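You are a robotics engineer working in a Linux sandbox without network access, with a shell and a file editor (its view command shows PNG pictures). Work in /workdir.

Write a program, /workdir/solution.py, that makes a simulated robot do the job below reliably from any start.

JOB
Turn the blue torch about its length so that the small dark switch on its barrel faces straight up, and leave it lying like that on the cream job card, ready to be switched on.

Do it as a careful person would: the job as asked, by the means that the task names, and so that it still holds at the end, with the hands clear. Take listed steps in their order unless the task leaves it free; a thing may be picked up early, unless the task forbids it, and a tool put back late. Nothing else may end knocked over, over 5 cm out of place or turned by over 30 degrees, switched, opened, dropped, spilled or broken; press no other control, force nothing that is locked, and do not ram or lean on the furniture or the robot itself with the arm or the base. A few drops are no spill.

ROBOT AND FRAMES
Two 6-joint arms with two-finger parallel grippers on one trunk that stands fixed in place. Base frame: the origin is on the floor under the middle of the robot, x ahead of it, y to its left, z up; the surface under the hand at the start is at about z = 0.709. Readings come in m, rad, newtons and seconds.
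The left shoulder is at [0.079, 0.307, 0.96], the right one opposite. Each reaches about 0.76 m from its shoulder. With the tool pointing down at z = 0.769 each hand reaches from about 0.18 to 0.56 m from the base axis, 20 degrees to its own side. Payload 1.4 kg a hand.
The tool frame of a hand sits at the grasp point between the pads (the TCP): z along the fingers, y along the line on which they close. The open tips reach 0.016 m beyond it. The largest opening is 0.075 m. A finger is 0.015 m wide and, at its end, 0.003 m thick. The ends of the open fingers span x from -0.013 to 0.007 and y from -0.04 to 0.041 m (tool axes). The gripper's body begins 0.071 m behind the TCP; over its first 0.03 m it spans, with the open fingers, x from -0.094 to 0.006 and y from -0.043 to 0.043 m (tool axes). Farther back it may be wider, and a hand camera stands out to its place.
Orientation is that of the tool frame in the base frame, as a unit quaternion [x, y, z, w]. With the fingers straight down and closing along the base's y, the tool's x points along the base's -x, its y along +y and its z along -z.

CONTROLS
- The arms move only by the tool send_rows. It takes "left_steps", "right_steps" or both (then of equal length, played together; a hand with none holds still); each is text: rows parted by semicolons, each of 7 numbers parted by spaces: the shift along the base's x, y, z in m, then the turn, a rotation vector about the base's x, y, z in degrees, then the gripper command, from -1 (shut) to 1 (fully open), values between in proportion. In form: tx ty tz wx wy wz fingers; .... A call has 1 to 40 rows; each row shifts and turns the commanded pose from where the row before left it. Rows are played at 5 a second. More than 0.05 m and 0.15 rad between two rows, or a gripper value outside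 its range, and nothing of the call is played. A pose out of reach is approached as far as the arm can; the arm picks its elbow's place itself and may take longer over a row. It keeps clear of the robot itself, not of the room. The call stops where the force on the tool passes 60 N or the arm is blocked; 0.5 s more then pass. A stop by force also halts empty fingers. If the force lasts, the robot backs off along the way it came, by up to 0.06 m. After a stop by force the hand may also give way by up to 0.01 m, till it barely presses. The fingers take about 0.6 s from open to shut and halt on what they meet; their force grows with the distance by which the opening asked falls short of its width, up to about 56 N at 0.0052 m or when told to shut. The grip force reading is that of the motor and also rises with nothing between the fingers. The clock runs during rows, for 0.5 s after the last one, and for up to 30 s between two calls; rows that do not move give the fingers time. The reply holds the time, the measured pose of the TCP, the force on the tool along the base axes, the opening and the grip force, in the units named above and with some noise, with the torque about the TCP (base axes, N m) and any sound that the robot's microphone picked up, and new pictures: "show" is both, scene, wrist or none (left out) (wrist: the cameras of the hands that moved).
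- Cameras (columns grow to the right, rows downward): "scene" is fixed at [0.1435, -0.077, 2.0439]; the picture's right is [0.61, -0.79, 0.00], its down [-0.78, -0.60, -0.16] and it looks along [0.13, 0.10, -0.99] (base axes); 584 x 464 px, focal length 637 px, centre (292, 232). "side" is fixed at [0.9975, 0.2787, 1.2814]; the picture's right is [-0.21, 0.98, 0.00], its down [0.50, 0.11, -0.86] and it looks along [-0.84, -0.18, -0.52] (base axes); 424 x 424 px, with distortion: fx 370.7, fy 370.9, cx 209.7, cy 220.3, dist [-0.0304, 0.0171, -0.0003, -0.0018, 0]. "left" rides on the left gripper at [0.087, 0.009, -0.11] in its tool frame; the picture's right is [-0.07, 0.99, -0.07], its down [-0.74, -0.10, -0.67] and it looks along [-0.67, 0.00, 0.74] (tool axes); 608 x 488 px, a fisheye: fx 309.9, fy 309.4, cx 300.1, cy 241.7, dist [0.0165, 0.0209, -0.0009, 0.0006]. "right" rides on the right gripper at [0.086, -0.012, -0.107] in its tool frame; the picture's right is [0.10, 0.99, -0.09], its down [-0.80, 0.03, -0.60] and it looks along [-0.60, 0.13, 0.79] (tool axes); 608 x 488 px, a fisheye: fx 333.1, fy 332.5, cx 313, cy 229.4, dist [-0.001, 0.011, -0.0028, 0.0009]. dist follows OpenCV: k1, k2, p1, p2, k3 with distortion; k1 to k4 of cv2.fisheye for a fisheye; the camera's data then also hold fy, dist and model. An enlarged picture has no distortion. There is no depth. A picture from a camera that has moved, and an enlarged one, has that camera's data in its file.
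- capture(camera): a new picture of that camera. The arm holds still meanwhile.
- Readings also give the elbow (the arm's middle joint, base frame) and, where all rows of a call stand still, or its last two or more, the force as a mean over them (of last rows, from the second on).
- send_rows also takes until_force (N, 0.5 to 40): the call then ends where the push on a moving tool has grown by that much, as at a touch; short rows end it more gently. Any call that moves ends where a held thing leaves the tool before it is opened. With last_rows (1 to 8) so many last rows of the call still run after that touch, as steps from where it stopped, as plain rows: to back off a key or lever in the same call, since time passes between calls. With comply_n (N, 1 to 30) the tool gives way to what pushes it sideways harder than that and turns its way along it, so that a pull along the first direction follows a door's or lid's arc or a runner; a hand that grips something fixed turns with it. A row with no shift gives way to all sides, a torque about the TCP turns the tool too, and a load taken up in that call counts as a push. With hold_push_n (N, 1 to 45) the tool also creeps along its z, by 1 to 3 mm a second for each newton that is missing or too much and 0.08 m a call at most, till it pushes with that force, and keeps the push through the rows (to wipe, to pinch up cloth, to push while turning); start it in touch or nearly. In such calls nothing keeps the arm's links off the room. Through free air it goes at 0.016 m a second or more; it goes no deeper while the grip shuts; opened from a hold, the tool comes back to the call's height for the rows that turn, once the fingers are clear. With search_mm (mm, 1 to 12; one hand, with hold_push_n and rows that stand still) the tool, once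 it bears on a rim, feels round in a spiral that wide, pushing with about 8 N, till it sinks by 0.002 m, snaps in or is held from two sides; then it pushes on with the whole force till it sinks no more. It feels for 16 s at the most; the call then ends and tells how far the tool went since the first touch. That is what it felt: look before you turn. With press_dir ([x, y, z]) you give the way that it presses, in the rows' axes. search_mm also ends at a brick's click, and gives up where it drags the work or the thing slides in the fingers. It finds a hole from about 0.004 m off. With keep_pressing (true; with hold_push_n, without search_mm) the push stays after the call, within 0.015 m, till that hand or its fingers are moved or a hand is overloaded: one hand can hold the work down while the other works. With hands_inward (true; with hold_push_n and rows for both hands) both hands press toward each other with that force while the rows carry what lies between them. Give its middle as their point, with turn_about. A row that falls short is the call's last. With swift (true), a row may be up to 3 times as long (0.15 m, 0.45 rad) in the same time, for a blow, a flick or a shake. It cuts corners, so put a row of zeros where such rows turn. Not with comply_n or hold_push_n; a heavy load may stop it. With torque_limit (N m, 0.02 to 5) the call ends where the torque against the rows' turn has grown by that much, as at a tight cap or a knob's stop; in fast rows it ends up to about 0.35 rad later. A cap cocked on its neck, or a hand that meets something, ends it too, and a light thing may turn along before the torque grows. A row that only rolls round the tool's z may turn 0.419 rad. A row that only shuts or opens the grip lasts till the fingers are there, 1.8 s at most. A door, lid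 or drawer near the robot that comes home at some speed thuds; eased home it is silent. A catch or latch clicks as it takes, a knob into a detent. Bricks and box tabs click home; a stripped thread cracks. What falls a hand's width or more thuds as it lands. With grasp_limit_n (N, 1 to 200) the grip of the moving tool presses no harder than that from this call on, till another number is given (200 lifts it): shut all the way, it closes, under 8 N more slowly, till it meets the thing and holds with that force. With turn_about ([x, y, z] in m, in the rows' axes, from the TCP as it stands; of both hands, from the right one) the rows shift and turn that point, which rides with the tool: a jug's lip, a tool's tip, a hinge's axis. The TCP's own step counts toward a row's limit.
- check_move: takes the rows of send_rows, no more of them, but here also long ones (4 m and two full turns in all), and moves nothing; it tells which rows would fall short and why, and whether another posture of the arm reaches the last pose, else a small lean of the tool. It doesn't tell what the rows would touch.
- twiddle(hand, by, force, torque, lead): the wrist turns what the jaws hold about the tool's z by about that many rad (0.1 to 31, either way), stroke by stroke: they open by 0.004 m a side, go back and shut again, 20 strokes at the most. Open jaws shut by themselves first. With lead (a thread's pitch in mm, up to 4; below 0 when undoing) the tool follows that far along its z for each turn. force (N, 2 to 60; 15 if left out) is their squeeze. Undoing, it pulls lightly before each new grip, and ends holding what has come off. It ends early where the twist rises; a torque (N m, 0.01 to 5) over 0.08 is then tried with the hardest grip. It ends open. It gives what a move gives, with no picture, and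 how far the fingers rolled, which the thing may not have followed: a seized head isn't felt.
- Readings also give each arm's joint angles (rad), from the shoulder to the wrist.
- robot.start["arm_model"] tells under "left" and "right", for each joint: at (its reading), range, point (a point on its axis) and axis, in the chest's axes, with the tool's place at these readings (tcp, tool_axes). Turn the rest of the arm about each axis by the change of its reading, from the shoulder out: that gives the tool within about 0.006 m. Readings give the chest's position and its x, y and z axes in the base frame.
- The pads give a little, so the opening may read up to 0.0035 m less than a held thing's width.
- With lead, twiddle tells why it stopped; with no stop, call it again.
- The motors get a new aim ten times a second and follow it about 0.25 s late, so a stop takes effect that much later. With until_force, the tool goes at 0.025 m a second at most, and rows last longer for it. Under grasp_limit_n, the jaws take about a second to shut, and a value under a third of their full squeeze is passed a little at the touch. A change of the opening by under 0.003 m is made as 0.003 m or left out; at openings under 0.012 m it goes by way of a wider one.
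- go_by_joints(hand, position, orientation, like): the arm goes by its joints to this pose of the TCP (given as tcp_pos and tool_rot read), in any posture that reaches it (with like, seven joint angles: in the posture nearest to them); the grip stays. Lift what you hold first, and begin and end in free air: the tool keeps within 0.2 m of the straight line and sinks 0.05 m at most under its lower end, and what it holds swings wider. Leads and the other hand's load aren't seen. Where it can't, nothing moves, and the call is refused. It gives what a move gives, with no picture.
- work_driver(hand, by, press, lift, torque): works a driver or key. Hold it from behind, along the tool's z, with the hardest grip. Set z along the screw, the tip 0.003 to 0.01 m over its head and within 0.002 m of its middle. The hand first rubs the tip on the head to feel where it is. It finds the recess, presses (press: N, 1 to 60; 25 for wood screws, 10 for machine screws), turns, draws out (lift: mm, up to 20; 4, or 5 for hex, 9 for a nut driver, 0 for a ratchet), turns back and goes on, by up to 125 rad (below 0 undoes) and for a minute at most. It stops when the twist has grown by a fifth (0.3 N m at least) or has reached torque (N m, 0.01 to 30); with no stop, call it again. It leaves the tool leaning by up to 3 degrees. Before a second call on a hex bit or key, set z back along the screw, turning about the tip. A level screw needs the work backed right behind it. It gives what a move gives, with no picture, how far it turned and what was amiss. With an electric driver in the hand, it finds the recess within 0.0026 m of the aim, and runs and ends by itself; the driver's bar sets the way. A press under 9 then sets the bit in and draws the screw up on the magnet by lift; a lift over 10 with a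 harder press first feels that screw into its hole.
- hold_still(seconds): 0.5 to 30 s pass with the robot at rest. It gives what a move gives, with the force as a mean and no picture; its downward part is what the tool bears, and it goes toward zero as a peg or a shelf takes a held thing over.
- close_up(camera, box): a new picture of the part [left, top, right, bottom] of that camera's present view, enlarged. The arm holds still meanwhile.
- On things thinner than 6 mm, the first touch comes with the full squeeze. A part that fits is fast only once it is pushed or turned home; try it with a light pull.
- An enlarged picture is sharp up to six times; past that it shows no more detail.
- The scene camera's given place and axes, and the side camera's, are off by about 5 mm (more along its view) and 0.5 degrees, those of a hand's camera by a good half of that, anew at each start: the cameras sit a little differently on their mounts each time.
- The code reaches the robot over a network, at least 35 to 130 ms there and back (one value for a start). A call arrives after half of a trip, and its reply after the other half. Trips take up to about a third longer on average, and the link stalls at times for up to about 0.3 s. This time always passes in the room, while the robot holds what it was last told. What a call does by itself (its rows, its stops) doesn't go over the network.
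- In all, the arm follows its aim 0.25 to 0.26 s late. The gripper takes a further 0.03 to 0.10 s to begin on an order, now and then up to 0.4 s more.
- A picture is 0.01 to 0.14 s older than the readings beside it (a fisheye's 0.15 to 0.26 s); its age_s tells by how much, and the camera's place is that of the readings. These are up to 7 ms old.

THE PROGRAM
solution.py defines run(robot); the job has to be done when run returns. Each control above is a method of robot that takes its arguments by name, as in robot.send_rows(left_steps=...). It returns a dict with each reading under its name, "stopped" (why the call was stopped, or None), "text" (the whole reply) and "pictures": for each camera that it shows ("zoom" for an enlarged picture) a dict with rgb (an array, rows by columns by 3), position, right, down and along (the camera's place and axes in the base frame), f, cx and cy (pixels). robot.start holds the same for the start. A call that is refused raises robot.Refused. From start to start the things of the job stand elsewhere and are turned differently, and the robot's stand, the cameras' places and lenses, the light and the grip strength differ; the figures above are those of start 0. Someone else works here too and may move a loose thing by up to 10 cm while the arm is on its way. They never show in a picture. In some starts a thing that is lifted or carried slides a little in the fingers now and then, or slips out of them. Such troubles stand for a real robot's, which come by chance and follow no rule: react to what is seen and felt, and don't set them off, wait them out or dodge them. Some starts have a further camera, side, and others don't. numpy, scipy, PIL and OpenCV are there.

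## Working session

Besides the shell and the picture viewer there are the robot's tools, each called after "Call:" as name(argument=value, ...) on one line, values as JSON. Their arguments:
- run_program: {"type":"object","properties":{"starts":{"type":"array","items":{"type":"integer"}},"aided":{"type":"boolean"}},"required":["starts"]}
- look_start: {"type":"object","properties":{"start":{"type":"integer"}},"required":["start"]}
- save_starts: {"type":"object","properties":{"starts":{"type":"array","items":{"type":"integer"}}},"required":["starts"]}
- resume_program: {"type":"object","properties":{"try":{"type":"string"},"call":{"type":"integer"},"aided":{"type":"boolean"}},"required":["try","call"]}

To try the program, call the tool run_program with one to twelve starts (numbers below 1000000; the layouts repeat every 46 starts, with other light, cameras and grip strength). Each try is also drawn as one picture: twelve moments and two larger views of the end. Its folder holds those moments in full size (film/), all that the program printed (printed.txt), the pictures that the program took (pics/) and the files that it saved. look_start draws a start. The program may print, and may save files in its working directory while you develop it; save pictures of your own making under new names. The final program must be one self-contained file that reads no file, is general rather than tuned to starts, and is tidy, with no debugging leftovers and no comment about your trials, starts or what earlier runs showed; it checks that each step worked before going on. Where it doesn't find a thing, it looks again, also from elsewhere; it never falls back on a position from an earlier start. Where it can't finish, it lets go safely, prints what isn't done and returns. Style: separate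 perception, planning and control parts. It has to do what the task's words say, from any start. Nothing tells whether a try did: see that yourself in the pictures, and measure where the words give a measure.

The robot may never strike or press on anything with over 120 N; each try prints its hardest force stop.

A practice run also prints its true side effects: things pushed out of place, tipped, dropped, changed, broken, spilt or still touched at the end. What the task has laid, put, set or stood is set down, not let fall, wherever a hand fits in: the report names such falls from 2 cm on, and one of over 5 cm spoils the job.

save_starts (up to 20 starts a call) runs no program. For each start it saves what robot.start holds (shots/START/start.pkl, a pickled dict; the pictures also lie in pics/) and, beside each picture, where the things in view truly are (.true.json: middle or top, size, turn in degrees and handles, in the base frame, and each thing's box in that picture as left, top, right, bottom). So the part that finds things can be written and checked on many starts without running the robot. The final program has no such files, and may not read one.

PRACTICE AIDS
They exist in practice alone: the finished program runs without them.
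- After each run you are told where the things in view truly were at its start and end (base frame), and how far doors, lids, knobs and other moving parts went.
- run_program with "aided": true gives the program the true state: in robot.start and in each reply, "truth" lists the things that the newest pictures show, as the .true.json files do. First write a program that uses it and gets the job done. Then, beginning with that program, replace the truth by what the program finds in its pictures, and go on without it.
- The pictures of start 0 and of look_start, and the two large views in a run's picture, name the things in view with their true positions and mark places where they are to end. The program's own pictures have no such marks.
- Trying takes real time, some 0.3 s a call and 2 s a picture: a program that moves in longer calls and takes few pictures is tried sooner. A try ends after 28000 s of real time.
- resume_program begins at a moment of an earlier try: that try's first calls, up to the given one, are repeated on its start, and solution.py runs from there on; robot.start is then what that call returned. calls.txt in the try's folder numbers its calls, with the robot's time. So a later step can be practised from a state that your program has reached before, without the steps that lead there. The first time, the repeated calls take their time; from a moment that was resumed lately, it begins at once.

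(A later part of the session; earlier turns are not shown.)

Call:
run_program(starts=[3,1], aided=true)

```text
start 3: the program ran to its end; ended at 7 s after 10 calls; force stops 0; side effects: none; picture: runs/003_start3/film.png
truly, at the start (base frame, m): torch middle [0.403, 0.086, 0.747], turned -172.0 degrees; job card middle [0.296, -0.065, 0.695], turned -77.0 degrees; dark green tray middle [0.409, 0.186, 0.71], turned -172.0 degrees; shaft blank middle [0.397, 0.134, 0.703], turned -82.0 degrees; shaft blank middle [0.524, -0.231, 0.858], turned 179.0 degrees; shaft blank middle [0.535, -0.217, 0.864], turned 177.0 degrees; shaft blank middle [0.54, -0.251, 0.858], turned -10.0 degrees; shaft blank middle [0.558, -0.245, 0.869], turned 0.0 degrees; shaft blank middle [0.577, -0.214, 0.871], turned -177.0 degrees; red parts bin middle [0.478, 0.4, 0.72], turned -163.0 degrees; shaft blank middle [0.625, -0.19, 0.864], turned 88.0 degrees; driving dog middle [0.425, -0.315, 0.7], turned 165.0 degrees; shaft blank middle [0.62, -0.252, 0.859], turned -10.0 degrees; dog thumb screw middle [0.46, -0.324, 0.7], turned to 0.0 degrees (shut 0.0, open 810.0); shaft blank middle [0.62, -0.284, 0.858], turned -13.0 degrees; shaft blank middle [0.63, -0.278, 0.865], turned -16.0 degrees
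truly, at the end (base frame, m): torch middle [0.403, 0.086, 0.747], turned -172.0 degrees; job card middle [0.296, -0.065, 0.695], turned -77.0 degrees; dark green tray middle [0.409, 0.186, 0.71], turned -172.0 degrees; shaft blank middle [0.397, 0.134, 0.703], turned -82.0 degrees; shaft blank middle [0.524, -0.231, 0.858], turned 179.0 degrees; shaft blank middle [0.535, -0.217, 0.864], turned 177.0 degrees; shaft blank middle [0.54, -0.251, 0.858], turned -10.0 degrees; shaft blank middle [0.558, -0.245, 0.869], turned 0.0 degrees; shaft blank middle [0.577, -0.214, 0.871], turned -177.0 degrees; red parts bin middle [0.478, 0.4, 0.72], turned -163.0 degrees; shaft blank middle [0.625, -0.19, 0.864], turned 88.0 degrees; driving dog middle [0.425, -0.315, 0.7], turned 165.0 degrees; shaft blank middle [0.62, -0.252, 0.859], turned -10.0 degrees; dog thumb screw middle [0.46, -0.324, 0.7], turned to 0.0 degrees (shut 0.0, open 810.0); shaft blank middle [0.62, -0.284, 0.858], turned -13.0 degrees; shaft blank middle [0.63, -0.278, 0.865], turned -16.0 degrees
truly, parts that move: dog thumb screw turns from 0 (shut) to 810 (open) degrees: 0 at the start, 0 to 0 on the way, 0 at the end
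hes the last pose from here)', 'truth': [{'name': 'torch', 'centre': [0.403, 0.086, 0.747], 'size': [0.168, 0.045, 0.045], 'yaw': -172.0, 'tilt': 0, 'foot_top_z': [0.724, 0.769], 'handles': [[0.426, 0.09, 0.742]]}, {'name': 'job card', 'centre': [0.296, -0.065, 0.695], 'size': [0.141, 0.1, 0.0], 'yaw': -77.0, 'tilt': 0, 'foot_top_z': [0.695, 0.695]}, {'name': 'dark green tray', 'centre': [0.409, 0.186, 0.71], 'size': [0.307, 0.203, 0.03], 'yaw': -172.0, 'tilt': 0, 'foot_top_z': [0.695, 0.725]}, {'name': 'shaft blank', 'centre': [0.397, 0.134, 0.703], 'size': [0.01, 0.01, 0.125], 'yaw': -82.0, 'tilt': 89, 'foot_top_z': [0.696, 0.709]}, {'name': 'shaft blank', 'centre': [0.524, -0.231, 0.858], 'size': [0.01, 0.01, 0.125], 'yaw': 179.0, 'tilt': 89, 'foot_top_z': [0.851, 0.865]}, {'name': 'shaft blank', 'centre': [0.535, -0.217, 0.864], 'size': [0.01, 0.01, 0.125], 'yaw': 177.0, 'tilt': 89, 'foot_top_z': [0.858, 0.871]}, {'name': 'shaft blank', 'centre': [0.54, -0.251, 0.858], 'size': [0.01, 0.01, 0.125], 'yaw': -10.0, 'tilt': 89, 'foot_top_z': [0.852, 0.865]}, {'name': 'shaft blank', 'centre': [0.558, -0.245, 0.869], 'size': [0.01, 0.01, 0.125], 'yaw': 0.0, 'tilt': 79, 'foot_top_z': [0.852, 0.885]}, {'name': 'shaft blank', 'centre': [0.577, -0.214, 0.871], 'size': [0.01, 0.01, 0.125], 'yaw': -177.0, 'tilt': 90, 'foot_top_z': [0.864, 0.878]}, {'name': 'red parts bin', 'centre': [0.478, 0.4, 0.72], 'size': [0.153, 0.098, 0.051], 'yaw': -163.0, 'tilt': 0, 'foot_top_z': [0.695, 0.745]}, {'name': 'shaft blank', 'centre': [0.625, -0.19, 0.864], 'size': [0.01, 0.01, 0.125], 'yaw': 88.0, 'tilt': 90, 'foot_top_z': [0.858, 0.87]}, {'name': 'driving dog', 'centre': [0.425, -0.315, 0.7], 'size': [0.052, 0.021, 0.011], 'yaw': 165.0, 'tilt': 0, 'foot_top_z': [0.695, 0.706]}, {'name': 'shaft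 blank', 'centre': [0.62, -0.252, 0.859], 'size': [0.01, 0.01, 0.125], 'yaw': -10.0, 'tilt': 88, 'foot_top_z': [0.851, 0.868]}, {'name': 'dog thumb screw', 'centre': [0.46, -0.324, 0.7], 'handles': [[0.46, -0.324, 0.7]], 'moves': 'turns', 'axis': [-0.97, 0.25, 0.0], 'pivot': [0.44, -0.319, 0.7], 'now': 0.0, 'shut_open': [0.0, 810.0]}, {'name': 'shaft blank', 'centre': [0.62, -0.284, 0.858], 'size': [0.01, 0.01, 0.125], 'yaw': -13.0, 'tilt': 89, 'foot_top_z': [0.852, 0.865]}, {'name': 'shaft blank', 'centre': [0.63, -0.278, 0.865], 'size': [0.01, 0.01, 0.125], 'yaw': -16.0, 'tilt': 88, 'foot_top_z': [0.857, 0.872]}], 'pictures': {}}
taken ['stopped', 'text', 'taken', 'truth', 'pictures']

start 1: the program ran to its end; ended at 8 s after 10 calls; force stops 0; side effects: none; picture: runs/003_start1/film.png
truly, at the start (base frame, m): torch middle [0.372, 0.024, 0.71], turned 177.0 degrees; job card middle [0.426, -0.134, 0.691], turned -175.0 degrees; shaft blank middle [0.546, -0.243, 0.851], turned 172.0 degrees; shaft blank middle [0.559, -0.232, 0.857], turned 170.0 degrees; shaft blank middle [0.56, -0.265, 0.851], turned -17.0 degrees; shaft blank middle [0.566, -0.274, 0.857], turned -14.0 degrees; shaft blank middle [0.57, -0.271, 0.865], turned -9.0 degrees; shaft blank middle [0.559, -0.295, 0.851], turned -17.0 degrees; shaft blank middle [0.578, -0.262, 0.862], turned -8.0 degrees; shaft blank middle [0.572, -0.3, 0.858], turned -16.0 degrees; shaft blank middle [0.565, -0.314, 0.851], turned -19.0 degrees; shaft blank middle [0.588, -0.274, 0.857], turned -11.0 degrees; shaft blank middle [0.6, -0.234, 0.863], turned 175.0 degrees; shaft blank middle [0.587, -0.289, 0.851], turned -21.0 degrees; shaft blank middle [0.373, 0.048, 0.698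], turned 83.0 degrees; shaft blank middle [0.602, -0.266, 0.855], turned -17.0 degrees
truly, at the end (base frame, m): torch middle [0.372, 0.024, 0.71], turned 177.0 degrees; job card middle [0.426, -0.134, 0.691], turned -175.0 degrees; shaft blank middle [0.546, -0.243, 0.851], turned 172.0 degrees; shaft blank middle [0.559, -0.232, 0.857], turned 170.0 degrees; shaft blank middle [0.56, -0.265, 0.851], turned -17.0 degrees; shaft blank middle [0.566, -0.274, 0.857], turned -14.0 degrees; shaft blank middle [0.57, -0.271, 0.865], turned -9.0 degrees; shaft blank middle [0.559, -0.295, 0.851], turned -17.0 degrees; shaft blank middle [0.578, -0.262, 0.862], turned -8.0 degrees; shaft blank middle [0.572, -0.3, 0.858], turned -16.0 degrees; shaft blank middle [0.565, -0.314, 0.851], turned -19.0 degrees; shaft blank middle [0.588, -0.274, 0.857], turned -11.0 degrees; shaft blank middle [0.6, -0.234, 0.863], turned 175.0 degrees; shaft blank middle [0.587, -0.289, 0.851], turned -21.0 degrees; shaft blank middle [0.373, 0.048, 0.698], turned 83.0 degrees; shaft blank middle [0.602, -0.266, 0.855], turned -17.0 degrees
4 m and 0.0 rad; no clear posture reaches the last pose from here)', 'truth': [{'name': 'torch', 'centre': [0.372, 0.024, 0.71], 'size': [0.144, 0.038, 0.038], 'yaw': 177.0, 'tilt': 108, 'foot_top_z': [0.682, 0.739], 'handles': [[0.392, 0.018, 0.709]]}, {'name': 'job card', 'centre': [0.426, -0.134, 0.691], 'size': [0.138, 0.098, 0.0], 'yaw': -175.0, 'tilt': 0, 'foot_top_z': [0.691, 0.691]}, {'name': 'shaft blank', 'centre': [0.546, -0.243, 0.851], 'size': [0.009, 0.009, 0.123], 'yaw': 172.0, 'tilt': 89, 'foot_top_z': [0.845, 0.858]}, {'name': 'shaft blank', 'centre': [0.559, -0.232, 0.857], 'size': [0.009, 0.009, 0.123], 'yaw': 170.0, 'tilt': 89, 'foot_top_z':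 [0.851, 0.864]}, {'name': 'shaft blank', 'centre': [0.56, -0.265, 0.851], 'size': [0.009, 0.009, 0.123], 'yaw': -17.0, 'tilt': 89, 'foot_top_z': [0.845, 0.858]}, {'name': 'shaft blank', 'centre': [0.566, -0.274, 0.857], 'size': [0.009, 0.009, 0.123], 'yaw': -14.0, 'tilt': 89, 'foot_top_z': [0.849, 0.865]}, {'name': 'shaft blank', 'centre': [0.57, -0.271, 0.865], 'size': [0.009, 0.009, 0.123], 'yaw': -9.0, 'tilt': 87, 'foot_top_z': [0.855, 0.874]}, {'name': 'shaft blank', 'centre': [0.559, -0.295, 0.851], 'size': [0.009, 0.009, 0.123], 'yaw': -17.0, 'tilt': 89, 'foot_top_z': [0.844, 0.858]}, {'name': 'shaft blank', 'centre': [0.578, -0.262, 0.862], 'size': [0.009, 0.009, 0.123], 'yaw': -8.0, 'tilt': 79, 'foot_top_z': [0.845, 0.878]}, {'name': 'shaft blank', 'centre': [0.572, -0.3, 0.858], 'size': [0.009, 0.009, 0.123], 'yaw': -16.0, 'tilt': 88, 'foot_top_z': [0.85, 0.865]}, {'name': 'shaft blank', 'centre': [0.565, -0.314, 0.851], 'size': [0.009, 0.009, 0.123], 'yaw': -19.0, 'tilt': 89, 'foot_top_z': [0.844, 0.858]}, {'name': 'shaft blank', 'centre': [0.588, -0.274, 0.857], 'size': [0.009, 0.009, 0.123], 'yaw': -11.0, 'tilt': 83, 'foot_top_z': [0.843, 0.872]}, {'name': 'shaft blank', 'centre': [0.6, -0.234, 0.863], 'size': [0.009, 0.009, 0.123], 'yaw': 175.0, 'tilt': 90, 'foot_top_z': [0.857, 0.87]}, {'name': 'shaft blank', 'centre': [0.587, -0.289, 0.851], 'size': [0.009, 0.009, 0.123], 'yaw': -21.0, 'tilt': 89, 'foot_top_z': [0.845, 0.858]}, {'name': 'shaft blank', 'centre': [0.373, 0.048, 0.698], 'size': [0.009, 0.009, 0.123], 'yaw': 83.0, 'tilt': 89, 'foot_top_z': [0.691, 0.706]}, {'name': 'shaft blank', 'centre': [0.602, -0.266, 0.855], 'size': [0.009, 0.009, 0.123], 'yaw': -17.0, 'tilt': 86, 'foot_top_z': [0.844, 0.865]}], 'pictures': {}}
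taken ['stopped', 'text', 'taken', 'truth', 'pictures']
```

```bash
cd /workdir; ls -R runs/003_start3; cut -c1-900 runs/003_start3/printed.txt; cat runs/003_start3/calls.txt
```

```text
runs/003_start3:
calls.txt
film
film.png
pics
printed.txt
probe.pkl
solution.py

runs/003_start3/film:
00_0s.png
01_0s.png
02_0s.png
03_7s.png
04_7s.png
05_7s.png
06_7s.png
07_7s.png
08_7s.png
09_7s.png
10_7s.png
11_7s.png

runs/003_start3/pics:
000_left.json
000_left.png
000_right.json
000_right.png
000_scene.json
000_scene.png
000_side.json
000_side.png
001_zoom.json
001_zoom.png
002_zoom.json
002_zoom.png
003_zoom.json
003_zoom.png
004_zoom.json
004_zoom.png
006_zoom.json
006_zoom.png
007_zoom.json
007_zoom.png
011_right.json
011_right.png
['Refused', '__class__', '__copy__', '__deepcopy__', '__delattr__', '__dict__', '__dir__', '__doc__', '__eq__', '__firstlineno__', '__format__', '__ge__', '__getattr__', '__getattribute__', '__getstate__', '__gt__', '__hash__', '__init__', '__init_subclass__', '__le__', '__lt__', '__module__', '__ne__', '__new__', '__reduce__', '__reduce_ex__', '__repr__', '__setattr__', '__sizeof__', '__static_attributes__', '__str__', '__subclasshook__', '__weakref__', '_answer', '_n', 'start']
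['stopped', 'text', 'clock', 'left_tcp_pos', 'left_tool_rot', 'left_ft_force', 'left_wrist_torque', 'left_grip_width', 'left_finger_force', 'left_joint angles', 'left_elbow', 'right_tcp_pos', 'right_tool_rot', 'right_ft_force', 'right_wrist_torque', 'right_grip_width', 'right_finger_force', 'right_joint angles', 'right_elbow', 'chest position', 'chest axes', 'truth', 'pictures', 'arm_model']
[{'name': 'torch', 'centre': [0.403, 0.086, 0.747], 'size': [0.168, 0.045, 0.045], 'yaw': -172.0, 'tilt': 0, 'foot_top_z': [0.724, 0.769], 'handles': [[0.426, 0.09, 0.742]]}, {'name': 'job card', 'centre': [0.296, -0.065, 0.695], 'size': [0.141, 0.1, 0.0], 'yaw': -77.0, 'tilt': 0, 'foot_top_z': [0.695, 0.695]}, {'name': 'dark green tray', 'centre': [0.409, 0.186, 0.71], 'size': [0.307, 0.203, 0.03], 'yaw': -172.0, 'tilt': 0, 'foot_top_z': [0.695, 0.725]}, {'name': 'shaft blank', 'centre': [0.397, 0.134, 0.703], 'size': [0.01, 0.01, 0.125], 'yaw': -82.0, 'tilt': 89, 'foot_top_z': [0.696, 0.709]}, {'name': 'shaft blank', 'centre': [0.524, -0.231, 0.858], 'size': [0.01, 0.01, 0.125], 'yaw': 179.0, 'tilt': 89, 'foot_top_z': [0.851, 0.865]}, {'name': 'shaft blank', 'centre': [0.535, -0.217, 0.864], 'size': [0.01, 0.01, 0.125], 'yaw': 177.0, 'tilt': 89, 'foot_top_z': [0.858, 0.871]}, {'name': 
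scene [109, 123, 270, 285] 2.86 times; it has an f, cx and cy of its own {'position': array([0.0647, 0.1261, 1.5147]), 'right': array([-0.4946, -0.8691,  0.    ]), 'down': array([-0.818 ,  0.4655, -0.338 ]), 'along': array([ 0.2937, -0.1672, -0.9412]), 'f': 1825.7, 'cx': 585.6, 'cy': 312.2, 'age_s': 0.025, 'rgb': (464, 584, 3)} ['stopped', 'text', '2.86 times; it has an f, cx and cy of its own', 'truth', 'pictures']
side [168, 241, 312, 385] 2.91 times; it has an f, cx and cy of its own {'position': array([0.6914, 0.211 , 1.3781]), 'right': array([-0.4941,  0.8694,  0.    ]), 'down': array([ 0.6742,  0.3832, -0.6314]), 'along': array([-0.5489, -0.312 , -0.7755]), 'f': 1366.3, 'cx': 145.2, 'cy': -100.2, 'age_s': 0.047, 'rgb': (424, 424, 3)} ['stopped', 'text', '2.91 times; it has an f, cx and cy of its own', 'truth', 'pictures']
scene [253, 154, 406, 307] 3.03 times; it has an f, cx and cy of its own {'position': array([0.0647, 0.1261, 1.5147]), 'right': array([-0.4946, -0.8691,  0.    ]), 'down': array([-0.818 ,  0.4655, -0.338 ]), 'along': array([ 0.2937, -0.1672, -0.9412]), 'f': 1933.1, 'cx': 178.3, 'cy': 236.5, 'age_s': 0.025, 'rgb': (464, 584, 3)} ['stopped', 'text', '3.03 times; it has an f, cx and cy of its own', 'truth', 'pictures']
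side [133, 180, 251, 298] 3.58 times; it has an f, cx and cy of its own {'position': array([0.6914, 0.211 , 1.3781]), 'right': array([-0.4941,  0.8694,  0.    ]), 'down': array([ 0.6742,  0.3832, -0.6314]), 'along': array([-0.5489, -0.312 , -0.7755]), 'f': 1679.1, 'cx': 303.0, 'cy': 95.5, 'age_s': 0.047, 'rgb': (424, 424, 3)} ['stopped', 'text', '3.58 times; it has an f, cx and cy of its own', 'truth', 'pictures']
clock: 3.8
left_tcp_pos: [0.3866, 0.1916, 0.9046]
left_tool_rot: [0.003, 1.0, 0.002, -0.006]
left_ft_force: [0.7, 0.2, -0.1]
left_mean force: [0.31, 0.1, 0.11]
left_wrist_torque: [0.0, -0.01, -0.05]
left_grip_width: 0.0751
left_finger_force: 0.0
left_joint angles: [0.284, 0.48, 0.0, 1.531, 1.143, 1.571, 0.279]
left_elbow: [0.196, 0.2599, 1.1941]
right_tcp_pos: [0.3131, -0.1116, 0.9667]
right_tool_rot: [-0.002, 1.0, 0.004, -0.001]
right_ft_force: [-0.3, 0.7, -0.5]
right_mean force: [-0.05, 0.1, 0.09]
right_wrist_torque: [0.02, -0.02, 0.03]
right_grip_width: 0.0751
right_finger_force: 0.0
right_joint angles: [0.562, 0.304, 0.0, 1.527, 1.307, 1.562, 0.559]
right_elbow: [0.144, -0.2469, 1.2121]
chest position: [-0.0, -0.0, 0.96]
chest axes: [[1.0, 0.0, 0.0], [0.0, 1.0, 0.0], [0.0, 0.0, 1.0]] ['stopped', 'text', 'clock', 'left_tcp_pos', 'left_tool_rot', 'left_ft_force', 'left_mean force', 'left_wrist_torque', 'left_grip_width', 'left_finger_force', 'left_joint angles', 'left_elbow', 'right_tcp_pos', 'right_tool_rot', 'right_ft_force', 'right_mean force', 'right_wrist_torque', 'right_grip_width', 'right_finger_force', 'right_joint angles', 'right_elbow', 'chest position', 'chest axes', 'truth', 'pictures']
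scene [109, 123, 270, 285] 2.86 times; it has an f, cx and cy of its own {'position': array([0.0647, 0.1261, 1.5147]), 'right': array([-0.4946, -0.8691,  0.    ]), 'down': array([-0.818 ,  0.4655, -0.338 ]), 'along': array([ 0.2937, -0.1672, -0.9412]), 'f': 1825.7, 'cx': 585.6, 'cy': 312.2, 'age_s': 0.028, 'rgb': (464, 584, 3)} ['stopped', 'text', '2.86 times; it has an f, cx and cy of its own', 'truth', 'pictures']
side [168, 241, 312, 385] 2.91 times; it has an f, cx and cy of its own {'position': array([0.6914, 0.211 , 1.3781]), 'right': array([-0.4941,  0.8694,  0.    ]), 'down': array([ 0.6742,  0.3832, -0.6314]), 'along': array([-0.5489, -0.312 , -0.7755]), 'f': 1366.3, 'cx': 145.2, 'cy': -100.2, 'age_s': 0.05, 'rgb': (424, 424, 3)} ['stopped', 'text', '2.91 times; it has an f, cx and cy of its own', 'truth', 'pictures']
clock: 7.4
left_tcp_pos: [0.3866, 0.1916, 0.9046]
left_tool_rot: [0.003, 1.0, 0.002, -0.006]
left_ft_force: [0.0, 0.2, -0.2]
left_mean force: [0.22, -0.02, 0.09]
left_wrist_torque: [0.02, 0.03, 0.01]
left_grip_width: 0.0751
left_finger_force: 0.1
left_joint angles: [0.284, 0.48, 0.0, 1.531, 1.143, 1.571, 0.279]
left_elbow: [0.196, 0.2599, 1.1941]
right_tcp_pos: [0.3131, -0.1116, 0.9667]
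right_tool_rot: [-0.002, 1.0, 0.004, -0.001]
right_ft_force: [1.0, 0.2, 0.6]
right_mean force: [-0.03, 0.15, 0.0]
right_wrist_torque: [0.0, -0.02, 0.04]
right_grip_width: 0.0751
right_finger_force: 0.1
right_joint angles: [0.562, 0.304, 0.0, 1.527, 1.307, 1.562, 0.559]
right_elbow: [0.144, -0.2469, 1.2121]
chest position: [-0.0, -0.0, 0.96]
chest axes: [[1.0, 0.0, 0.0], [0.0, 1.0, 0.0], [0.0, 0.0, 1.0]] ['stopped', 'text', 'clock', 'left_tcp_pos', 'left_tool_rot', 'left_ft_force', 'left_mean force', 'left_wrist_torque', 'left_grip_width', 'left_finger_force', 'left_joint angles', 'left_elbow', 'right_tcp_pos', 'right_tool_rot', 'right_ft_force', 'right_mean force', 'right_wrist_torque', 'right_grip_width', 'right_finger_force', 'right_joint angles', 'right_elbow', 'chest position', 'chest axes', 'truth', 'pictures']
{'stopped': None, 'text': 'right hand would fall short: row 2 (row 2: joint 4 at its end (1 is at the shoulder); short by 0.488 m and 0.0 rad; no clear posture reaches the last pose from here)', 'right hand would fall short': 'row 2 (row 2: joint 4 at its end (1 is at the shoulder); short by 0.488 m and 0.0 rad; no clear posture reaches the last pose from here)', 'truth': [{'name': 'torch', 'centre': [0.403, 0.086, 0.747], 'size': [0.168, 0.045, 0.045], 'yaw': -172.0, 'tilt': 0, 'foot_top_z': [0.724, 0.769], 'handles': [[0.426, 0.09, 0.742]]}, {'name': 'job card', 'centre': [0.296, -0.065, 0.695], 'size': [0.141, 0.1, 0.0], 'yaw': -77.0, 'tilt': 0, 'foot_top_z': [0.695, 0.695]}, {'name': 'dark green tray', 'centre': [0.409, 0.186, 0.71], 'size': [0.307, 0.203, 0.03], 'yaw': -172.0, 'tilt': 0, 'foot_top_z': [0.695, 0.725]}, {'name': 'shaft blank', 'centre': [0.397, 0.134, 0.703], 'size': 
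taken ['stopped', 'text', 'taken', 'truth', 'pictures']
1 0.1 s close_up
2 0.1 s close_up
3 0.2 s close_up
4 0.2 s close_up
5 3.8 s hold_still
6 3.8 s close_up
7 3.8 s close_up
8 7.4 s hold_still
9 7.4 s check_move
10 7.5 s capture
```

View /workdir/runs/003_start3/film.png

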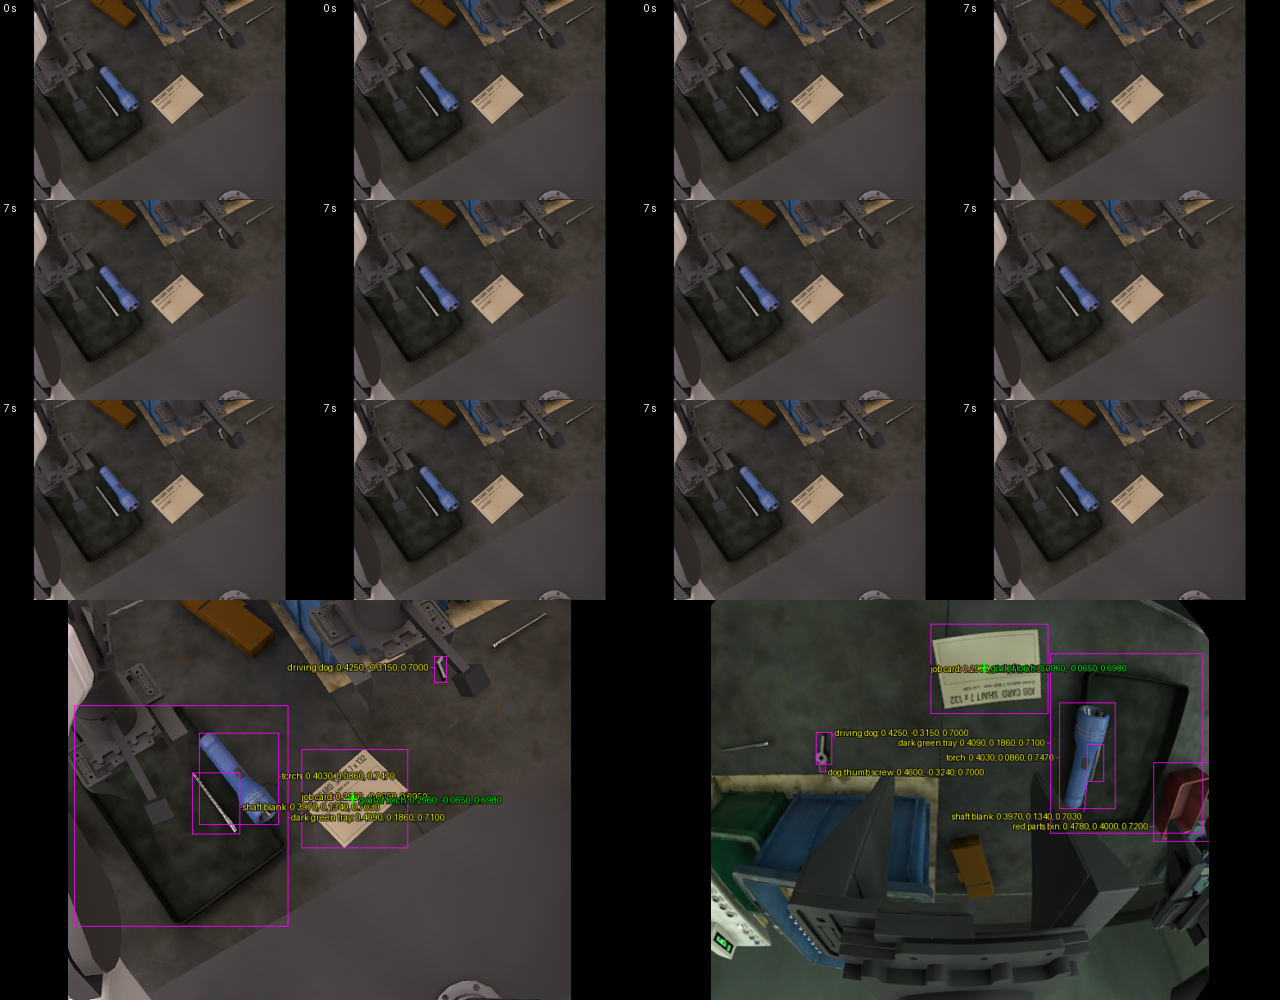

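```bash
cd /workdir; cat > dev/mont.py <<'E'
import sys
from PIL import Image, ImageDraw
out=sys.argv[1];cols=int(sys.argv[2]);fs=sys.argv[3:]
ims=[Image.open(f).convert('RGB') for f in fs]
w=max(i.width for i in ims);h=max(i.height for i in ims)
W=Image.new('RGB',(cols*w,h*((len(ims)+cols-1)//cols)))
for k,(i,f) in enumerate(zip(ims,fs)):
    ImageDraw.Draw(i).text((3,3),f[-40:],fill='yellow')
    W.paste(i,(k%cols*w,k//cols*h))
if W.width>1600: W=W.resize((1600,int(W.height*1600/W.width)),Image.LANCZOS)
W.save(out)
E
python3 dev/mont.py dev/c.png 2 runs/003_start3/pics/00[12]_zoom.png runs/003_start1/pics/00[12]_zoom.png
```

```text
(no output)
```

View /workdir/dev/c.png

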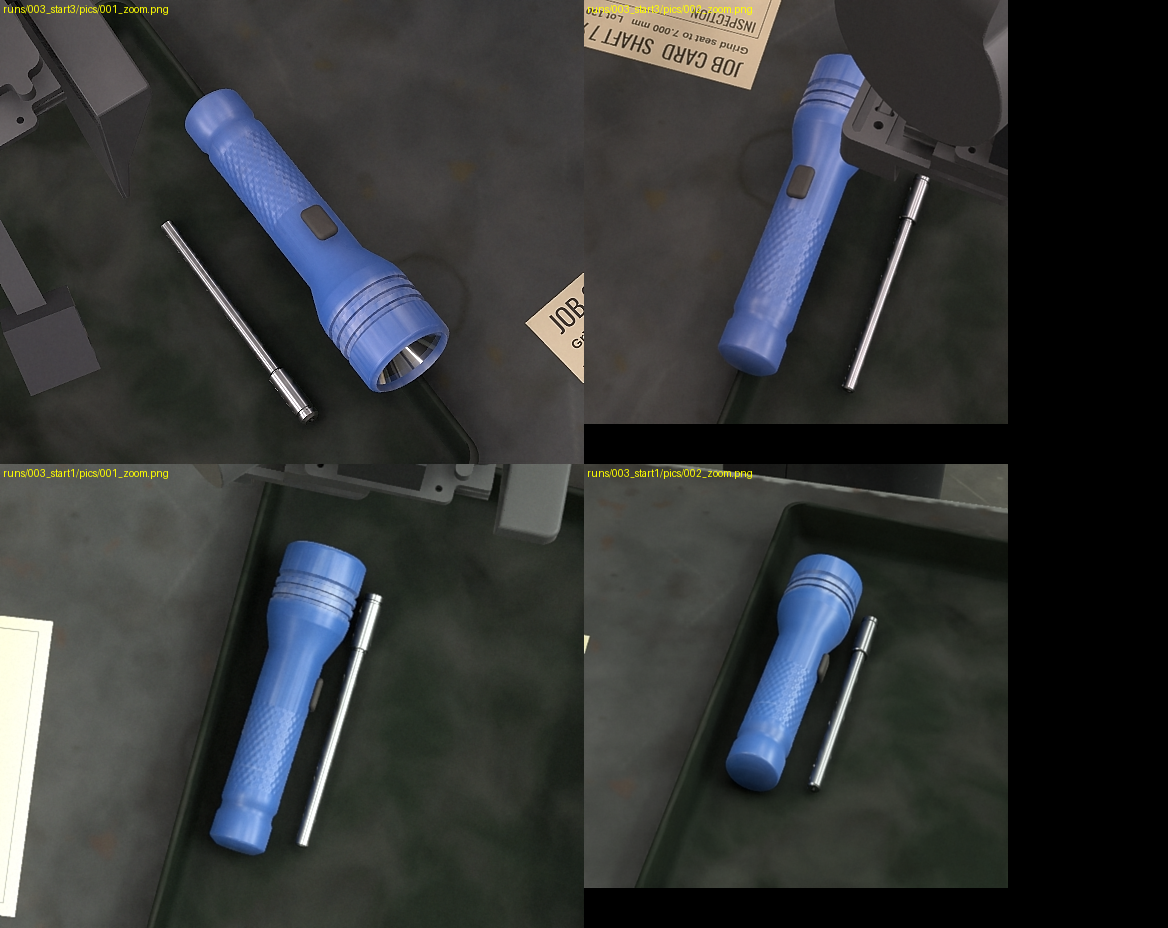

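```bash
cd /workdir; cat > solution.py <<'E'
import numpy as np, pickle, time
from scipy.spatial.transform import Rotation as Rot
np.set_printoptions(precision=4,suppress=True,linewidth=200)
DOWN=np.diag([-1.,1,-1])
def run(robot):
    s=robot.start
    T={t['name']:t for t in s['truth']}
    card=np.array(T['job card']['centre'])
    log=[]
    cmd={h:[np.array(s[h+'_tcp_pos']),Rot.from_quat(s[h+'_tool_rot']).as_matrix()] for h in('left','right')}
    def go(h,p,R,g=1,show='wrist',still=3):
        p0,R0=cmd[h]
        w=Rot.from_matrix(R@R0.T).as_rotvec();d=p-p0
        n=int(max(np.linalg.norm(d)/0.025,np.linalg.norm(w)/0.1))+1
        row=' '.join(f'{v:.6f}' for v in [*(d/n),*np.degrees(w/n),g])
        r=robot.send_rows(**{h+'_steps':';'.join([row]*n+[f'0 0 0 0 0 0 {g}']*still)},show=show)
        cmd[h]=[p,R]
        Rm=Rot.from_quat(r[h+'_tool_rot']).as_matrix()
        print(h,p,'err',np.round((np.array(r[h+'_tcp_pos'])-p)*1e3,1),np.round(np.degrees(Rot.from_matrix(Rm@R.T).as_rotvec()),1),r[h+'_ft_force'],r[h+'_grip_width'],r['stopped'])
        log.append((h,p,R,r))
        return r
    def ori(yaw,pitch,roll): return (Rot.from_euler('z',yaw,degrees=True)*Rot.from_euler('x',roll,degrees=True)*Rot.from_euler('y',-pitch,degrees=True)).as_matrix()@DOWN
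    z=card[2]
    go('left',np.array([0.25,0.38,z+0.25]),DOWN)
    for h,sg in(('right',1),('left',-1)):
        y0=25*sg
        for d,o in [((0.03,0,0.2),(y0,0,0)),((0.03,0.08,0.2),(y0,0,0)),((0.0,0.0,0.12),(y0,0,0)),((0,0,0.07),(y0,10,0)),((0,0,0.07),(y0,10,25)),((0,0,0.07),(y0,10,-25)),((0,0,0.07),(y0,10,0)),((0,0,0.09),(y0,30,0)),((0,0,0.09),(y0+50,15,0)),((0,0,0.09),(y0-50,15,0)),((0,0,0.07),(y0,10,0)),((0,0.003,0.07),(y0,10,0)),((0,0.006,0.07),(y0,10,0)),((0,0.003,0.07),(y0,10,0)),((0,0,0.07),(y0,10,0)),((0,0,0.065),(y0,10,0)),((0,0,0.06),(y0,10,0)),((0,0,0.04),(y0,10,0))]:
            r=go(h,card+d,ori(*o))
        print(r['text'])
        for g in(0.3,-0.3,-1):
            go(h,card+[-0.01,0,0.04],ori(y0,10,0),g)
            log.append((h,None,None,robot.close_up(camera=h,box=[180,100,440,310])))
        go(h,card+[0,0,0.22],DOWN,show='none')
        go(h,np.array([0.25,-0.38*sg,z+0.25]),DOWN,show='both')
    pickle.dump((s,log),open('log.pkl','wb'))
    print(' '*2500)
E
```

```text
(no output)
```

Call:
run_program(starts=[3,21,32], aided=true)

```text
start 3: the program ran to its end; ended at 101 s after 53 calls; force stops 0; side effects: none; picture: runs/004_start3/film.png
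truly, at the start (base frame, m): torch middle [0.403, 0.086, 0.747], turned -172.0 degrees; job card middle [0.296, -0.065, 0.695], turned -77.0 degrees; dark green tray middle [0.409, 0.186, 0.71], turned -172.0 degrees; shaft blank middle [0.397, 0.134, 0.703], turned -82.0 degrees; shaft blank middle [0.524, -0.231, 0.858], turned 179.0 degrees; shaft blank middle [0.535, -0.217, 0.864], turned 177.0 degrees; shaft blank middle [0.54, -0.251, 0.858], turned -10.0 degrees; shaft blank middle [0.558, -0.245, 0.869], turned 0.0 degrees; shaft blank middle [0.577, -0.214, 0.871], turned -177.0 degrees; red parts bin middle [0.478, 0.4, 0.72], turned -163.0 degrees; shaft blank middle [0.625, -0.19, 0.864], turned 88.0 degrees; driving dog middle [0.425, -0.315, 0.7], turned 165.0 degrees; shaft blank middle [0.62, -0.252, 0.859], turned -10.0 degrees; dog thumb screw middle [0.46, -0.324, 0.7], turned to 0.0 degrees (shut 0.0, open 810.0); shaft blank middle [0.62, -0.284, 0.858], turned -13.0 degrees; shaft blank middle [0.63, -0.278, 0.865], turned -16.0 degrees
truly, at the end (base frame, m): torch middle [0.403, 0.086, 0.747], turned -172.0 degrees; job card middle [0.296, -0.065, 0.695], turned -77.0 degrees; driving dog middle [0.425, -0.315, 0.7], turned 165.0 degrees; shaft blank middle [0.417, -0.483, 0.699], turned -176.0 degrees; shaft blank middle [0.524, -0.231, 0.858], turned 179.0 degrees; steel shaft stand middle [0.438, 0.503, 0.714], turned -178.0 degrees; shaft blank middle [0.54, -0.251, 0.858], turned -10.0 degrees; dog thumb screw middle [0.46, -0.324, 0.7], turned to 0.0 degrees (shut 0.0, open 810.0); red parts bin middle [0.478, 0.4, 0.72], turned -163.0 degrees; shaft blank middle [0.535, -0.217, 0.864], turned 177.0 degrees; shaft blank middle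 [0.558, -0.245, 0.869], turned 0.0 degrees; dark green tray middle [0.409, 0.186, 0.71], turned -172.0 degrees; shaft blank middle [0.577, -0.214, 0.871], turned -177.0 degrees; shaft blank middle [0.397, 0.134, 0.703], turned -82.0 degrees; feed handwheel middle [0.142, -0.711, 0.788], turned to 0.0 degrees (shut -720.0, open 720.0); infeed lever middle [0.277, -0.768, 0.891], turned to 0.0 degrees (shut 0.0, open 50.0)
truly, parts that move: dog thumb screw turns from 0 (shut) to 810 (open) degrees: 0 at the start, 0 to 0 on the way, 0 at the end; yellow gauge case lid turns from 0 (shut) to 110 (open) degrees: -0 at the start, -0 to -0 on the way, -0 at the end; feed handwheel turns from -720 (shut) to 720 (open) degrees: 0 at the start, 0 to 0 on the way, 0 at the end; infeed lever turns from 0 (shut) to 50 (open) degrees: 0 at the start, 0 to 0 on the way, 0 at the end; second dwell knob turns from 0 (shut) to 180 (open) degrees: 0 at the start, 0 to 0 on the way, 0 at the end; feed rate knob turns from 0 (shut) to 180 (open) degrees: 0 at the start, 0 to 0 on the way, 0 at the end

start 21: the program ran to its end; ended at 106 s after 53 calls; force stops 0; side effects: none; picture: runs/004_start21/film.png
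truly, at the start (base frame, m): torch middle [0.333, 0.095, 0.801], turned -174.0 degrees; job card middle [0.314, -0.073, 0.778], turned 143.0 degrees; shaft blank middle [0.361, 0.173, 0.786], turned -85.0 degrees; dark green tray middle [0.377, 0.231, 0.793], turned -175.0 degrees; shaft blank middle [0.589, -0.257, 0.976], turned 6.0 degrees; shaft blank middle [0.595, -0.245, 0.972], turned 8.0 degrees; shaft blank middle [0.61, -0.207, 0.975], turned -169.0 degrees; shaft blank middle [0.609, -0.255, 0.967], turned 4.0 degrees; shaft blank middle [0.622, -0.242, 0.964], turned -2.0 degrees; shaft blank middle [0.63, -0.264, 0.967], turned 3.0 degrees; driving dog middle [0.478, -0.363, 0.784], turned 153.0 degrees; shaft blank middle [0.639, -0.281, 0.968], turned -4.0 degrees; shaft blank middle [0.664, -0.242, 0.962], turned -2.0 degrees; dog thumb screw middle [0.514, -0.381, 0.784], turned to 0.0 degrees (shut 0.0, open 810.0); shaft blank middle [0.651, -0.286, 0.961], turned -5.0 degrees; shaft blank middle [0.669, -0.278, 0.961], turned -5.0 degrees
truly, at the end (base frame, m): torch middle [0.333, 0.095, 0.801], turned -174.0 degrees; job card middle [0.314, -0.073, 0.778], turned 143.0 degrees; steel shaft stand middle [0.416, 0.551, 0.798], turned 146.0 degrees; driving dog middle [0.478, -0.363, 0.784], turned 153.0 degrees; red parts bin middle [0.472, 0.441, 0.806], turned -173.0 degrees; shaft blank middle [0.48, -0.523, 0.782], turned -170.0 degrees; dog thumb screw middle [0.514, -0.381, 0.784], turned to 0.0 degrees (shut 0.0, open 810.0); shaft blank middle [0.589, -0.257, 0.976], turned 6.0 degrees; dark green tray middle [0.377, 0.231, 0.793], turned -175.0 degrees; shaft blank middle [0.595, -0.245, 0.972], turned 8.0 degrees; shaft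 blank middle [0.609, -0.255, 0.967], turned 4.0 degrees; shaft blank middle [0.361, 0.173, 0.786], turned -85.0 degrees; shaft blank middle [0.63, -0.264, 0.967], turned 3.0 degrees; shaft blank middle [0.622, -0.242, 0.964], turned -2.0 degrees; feed handwheel middle [0.196, -0.805, 0.882], turned to 0.0 degrees (shut -720.0, open 720.0); shaft blank middle [0.639, -0.281, 0.968], turned -4.0 degrees
truly, parts that move: dog thumb screw turns from 0 (shut) to 810 (open) degrees: 0 at the start, 0 to 0 on the way, 0 at the end; feed handwheel turns from -720 (shut) to 720 (open) degrees: 0 at the start, 0 to 0 on the way, 0 at the end; yellow gauge case lid turns from 0 (shut) to 110 (open) degrees: -0 at the start, -0 to -0 on the way, -0 at the end

start 32: the program ran to its end; ended at 105 s after 53 calls; force stops 0; side effects: none; picture: runs/004_start32/film.png
truly, at the start (base frame, m): torch middle [0.323, 0.075, 0.795], turned -179.0 degrees; job card middle [0.281, -0.071, 0.773], turned 20.0 degrees; shaft blank middle [0.351, 0.147, 0.781], turned -89.0 degrees; dark green tray middle [0.37, 0.202, 0.789], turned -179.0 degrees; dog thumb screw middle [0.469, -0.334, 0.779], turned to 0.0 degrees (shut 0.0, open 810.0); driving dog middle [0.448, -0.367, 0.779], turned -122.0 degrees; shaft blank middle [0.657, -0.312, 0.958], turned -16.0 degrees; yellow gauge case lid middle [0.679, -0.05, 0.806], turned to -0.0 degrees (shut 0.0, open 110.0); yellow gauge case middle [0.679, -0.049, 0.787], turned -174.0 degrees; shaft blank middle [0.675, -0.338, 0.951], turned -9.0 degrees; ground shaft middle [0.683, -0.348, 0.909], turned -179.0 degrees; yellow hole plate middle [0.712, -0.31, 0.862], turned -179.0 degrees; ground shaft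 middle [0.708, -0.323, 0.909], turned -179.0 degrees; blue crate middle [0.715, -0.303, 0.887], turned -179.0 degrees; red parts bin middle [0.55, 0.445, 0.802], turned -156.0 degrees
truly, at the end (base frame, m): torch middle [0.323, 0.075, 0.795], turned -179.0 degrees; job card middle [0.281, -0.071, 0.773], turned 20.0 degrees; steel shaft stand middle [0.413, 0.536, 0.792], turned 133.0 degrees; driving dog middle [0.448, -0.367, 0.779], turned -122.0 degrees; dog thumb screw middle [0.469, -0.334, 0.779], turned to 0.0 degrees (shut 0.0, open 810.0); shaft blank middle [0.427, -0.538, 0.777], turned -175.0 degrees; dark green tray middle [0.37, 0.202, 0.789], turned -179.0 degrees; red parts bin middle [0.55, 0.445, 0.802], turned -156.0 degrees; shaft blank middle [0.351, 0.147, 0.781], turned -89.0 degrees; shaft blank middle [0.657, -0.312, 0.958], turned -16.0 degrees; shaft blank middle [0.675, -0.338, 0.951], turned -9.0 degrees; ground shaft middle [0.683, -0.372, 0.909], turned -179.0 degrees; ground shaft middle [0.683, -0.397, 0.909], turned -179.0 degrees; ground shaft middle [0.683, -0.348, 0.909], turned -179.0 degrees; ground shaft middle [0.684, -0.422, 0.909], turned -179.0 degrees
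truly, parts that move: dog thumb screw turns from 0 (shut) to 810 (open) degrees: 0 at the start, 0 to 0 on the way, 0 at the end; yellow gauge case lid turns from 0 (shut) to 110 (open) degrees: -0 at the start, -0 to -0 on the way, -0 at the end; dog screw stem slides from -1 (shut) to 3 (open) mm: 0 at the start, 0 to 0 on the way, 0 at the end
```

```bash
cd /workdir; grep -E 'err' runs/004_start3/printed.txt | head -25;  grep -E 'err' runs/004_start21/printed.txt | tail -23; P=runs/004_start3/pics; ls $P/*.png | head -40 | xargs -n1 basename | tr '\n' ' '; python3 dev/mont.py dev/c.png 3 $P/00[2569]_right.png $P/021_zoom.png $P/025_zoom.png
```

```text
left [0.25  0.38  0.945] err [1.3 0.9 0.4] [0.5 0.  0.1] [3.5, 0.4, 0.9] 0.0751 None
right [ 0.326 -0.065  0.895] err [-1.5 -1.8  2. ] [ 0.   0.5 -0.6] [-3.8, -1.8, -0.6] 0.0751 None
right [0.326 0.015 0.895] err [-0.5 -1.7  2.2] [ 0.4  0.1 -0. ] [-3.3, -4.2, 0.1] 0.0751 None
right [ 0.296 -0.065  0.815] err [-1.8  0.6 -3.2] [-0.3  0.8 -0.3] [3.1, 3.2, -1.1] 0.0751 None
right [ 0.296 -0.065  0.765] err [-0.6 -1.1 -2.1] [-0.1  0.3  0.3] [1.9, 1.3, -0.7] 0.0751 None
right [ 0.296 -0.065  0.765] err [2.3 0.8 2. ] [-0.1 -0.4 -0.2] [0.6, 1.5, 1.4] 0.0751 None
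right [ 0.296 -0.065  0.765] err [-0.3 -0.3  2. ] [0.4 0.1 0. ] [-0.8, -3.3, 1.4] 0.0751 None
right [ 0.296 -0.065  0.765] err [-1.1 -0.8 -2.9] [-0.7  0.2 -0. ] [0.6, 1.5, -1.7] 0.0751 None
right [ 0.296 -0.065  0.785] err [-0.1 -0.4 -6. ] [-2.1  4.5  0.1] [3.5, 3.3, -1.4] 0.0751 None
right [ 0.296 -0.065  0.785] err [ 0.6 -1.1 -2.3] [-3.9  0.5 -0.5] [-2.5, -1.9, -0.6] 0.0751 None
right [ 0.296 -0.065  0.785] err [-0.5  0.3 -3. ] [2.  3.7 0.2] [-2.5, -2.2, 0.1] 0.0751 None
right [ 0.296 -0.065  0.765] err [ 0.8 -2.  -2.3] [-1.9  3.5 -0.8] [-1.6, -1.5, 1.0] 0.0751 None
right [ 0.296 -0.062  0.765] err [ 0.9 -2.6 -1.9] [-1.8  3.4 -0.5] [-1.9, -3.3, 1.4] 0.0751 None
right [ 0.296 -0.059  0.765] err [ 2.1 -1.  -1.2] [-1.7  3.3 -0.4] [-2.1, -2.4, 0.9] 0.0751 None
right [ 0.296 -0.062  0.765] err [ 2.6  1.6 -1.2] [-1.7  3.3 -0.4] [-1.2, 0.1, 0.2] 0.0751 None
right [ 0.296 -0.065  0.765] err [ 1.5  2.2 -2.4] [-1.8  3.5 -0.5] [1.1, 1.4, 0.3] 0.0751 None
right [ 0.296 -0.065  0.76 ] err [2.6 3.3 0.8] [-1.5  3.  -0.5] [-0.9, 0.2, 2.5] 0.0751 None
right [ 0.296 -0.065  0.755] err [1.9 2.9 1. ] [-1.6  3.2 -0.5] [-0.3, -0.3, 0.9] 0.0751 None
right [ 0.296 -0.065  0.735] err [ 1.5  2.7 -0.4] [-1.7  3.3 -0.5] [-0.8, 1.2, 2.3] 0.0751 None
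right [ 0.286 -0.065  0.735] err [ 0.5 -1.5 -6. ] [-2.2  3.9 -0.2] [1.8, 1.9, -0.4] 0.049 None
right [ 0.286 -0.065  0.735] err [-1.  -2.3 -7.1] [-2.2  3.9 -0.1] [1.7, 0.4, -1.8] 0.0259 None
right [ 0.286 -0.065  0.735] err [-1.  -2.3 -7.1] [-2.2  3.9 -0.1] [0.8, 0.8, -0.8] 0.0 None
right [ 0.296 -0.065  0.915] err [-2.9 -1.2 -8.8] [-0.9  4.4  0.1] [1.1, 0.6, -1.2] 0.0751 None
right [ 0.25  -0.38   0.945] err [-1.   1.4 -5.2] [ 0.3  4.1 -0.5] [-2.3, 0.3, -1.0] 0.0751 None
left [ 0.326 -0.065  0.895] err [0.4 1.6 4.8] [-0.6 -0.5 -0.1] [-1.2, 2.5, 0.9] 0.0751 None
left [ 0.344 -0.073  0.978] err [-20.4  98.5  10.6] [-0.7 -0.4  5.4] [-6.3, 6.5, -4.1] 0.075 None
left [0.344 0.007 0.978] err [-20.4  97.    5.8] [0.2 0.2 5.3] [3.9, -2.1, 0.9] 0.075 None
left [ 0.314 -0.073  0.898] err [-18.8  96.1  14.6] [-0.8 -0.5  5. ] [-0.2, -0.2, 2.0] 0.075 None
left [ 0.314 -0.073  0.848] err [-18.6  96.7   7.6] [-1.1  0.8  5.1] [2.5, -2.0, 1.1] 0.075 None
left [ 0.314 -0.073  0.848] err [-20.6  97.4  10.1] [-2.6 -1.7  4.2] [-0.9, 5.1, 0.4] 0.075 None
left [ 0.314 -0.073  0.848] err [-20.6  97.1   6.5] [0.6 2.3 5. ] [1.9, -2.0, 0.5] 0.075 None
left [ 0.314 -0.073  0.848] err [-20.4  98.1   9.2] [-1.6  0.2  4.7] [-2.4, 3.0, 0.3] 0.075 None
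left [ 0.314 -0.073  0.868] err [-20.   97.5   6.4] [-2.2  1.2  4.3] [1.6, -2.3, 0.7] 0.075 None
left [ 0.314 -0.073  0.868] err [-21.5  98.2   9.5] [-1.3 -1.3  4.4] [-3.6, 3.6, -0.3] 0.075 None
left [ 0.314 -0.073  0.868] err [-22.   98.1   8.6] [-0.6  1.5  5.2] [-2.0, 3.3, -0.9] 0.075 None
left [ 0.314 -0.073  0.848] err [-23.1  96.2   9.5] [-1.4  0.2  4.3] [-2.8, 3.2, -0.1] 0.075 None
left [ 0.314 -0.07   0.848] err [-21.5  94.5   9.7] [-1.4  0.2  4.5] [0.5, -0.9, 1.1] 0.075 None
left [ 0.314 -0.067  0.848] err [-20.1  93.7   9.3] [-1.4  0.3  4.9] [1.0, -1.7, -0.2] 0.075 None
left [ 0.314 -0.07   0.848] err [-20.7  96.4   9.3] [-1.3  0.3  4.8] [-1.1, 0.1, -0.2] 0.075 None
left [ 0.314 -0.073  0.848] err [-20.8  97.9  10. ] [-1.4  0.3  4.6] [-2.6, 2.9, -0.2] 0.075 None
left [ 0.314 -0.073  0.843] err [-19.5  96.2  12.7] [-1.6 -0.   4.6] [-0.5, 1.2, 1.6] 0.075 None
left [ 0.314 -0.073  0.838] err [-19.   95.7  13.4] [-1.7 -0.1  4.6] [-0.3, -0.6, 1.1] 0.075 None
left [ 0.314 -0.073  0.818] err [-19.3  95.6  13.8] [-1.6 -0.   4.6] [0.3, 0.3, 0.4] 0.075 None
left [ 0.304 -0.073  0.818] err [-21.6  98.6   6.1] [-0.9  0.9  5. ] [2.7, -2.5, -0.7] 0.049 None
left [ 0.304 -0.073  0.818] err [-21.4  98.3   6.3] [-1.   0.7  5. ] [3.6, -2.3, -0.5] 0.026 None
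left [ 0.304 -0.073  0.818] err [-21.4  98.4   6.3] [-1.   0.7  5. ] [2.0, -1.2, -1.3] 0.0 None
left [ 0.314 -0.073  0.998] err [-22.   96.8  10.1] [-0.1 -0.7  4.7] [-4.8, 4.9, -4.9] 0.075 None
left [0.25  0.38  1.028] err [-22.   95.7   6.8] [ 0.2 -0.3  5.4] [-1.8, -2.9, -2.5] 0.075 None
000_left.png 000_right.png 000_scene.png 000_side.png 001_left.png 002_right.png 004_right.png 005_right.png 006_right.png 008_right.png 009_right.png 011_right.png 012_right.png 013_right.png 015_right.png 016_right.png 018_right.png 019_right.png 020_right.png 021_right.png 023_right.png 024_right.png 025_right.png 026_right.png 028_zoom.png 029_right.png 030_zoom.png 031_right.png 032_zoom.png 035_right.png 035_scene.png 036_left.png 037_left.png 039_left.png 040_left.png 041_left.png 043_left.png 044_left.png 046_left.png 047_left.png Traceback (most recent call last):
  File "/workdir/dev/mont.py", line 4, in <module>
    ims=[Image.open(f).convert('RGB') for f in fs]
         ~~~~~~~~~~^^^
    fp = builtins.open(filename, "rb")
FileNotFoundError: [Errno 2] No such file or directory: 'runs/004_start3/pics/021_zoom.png'
```

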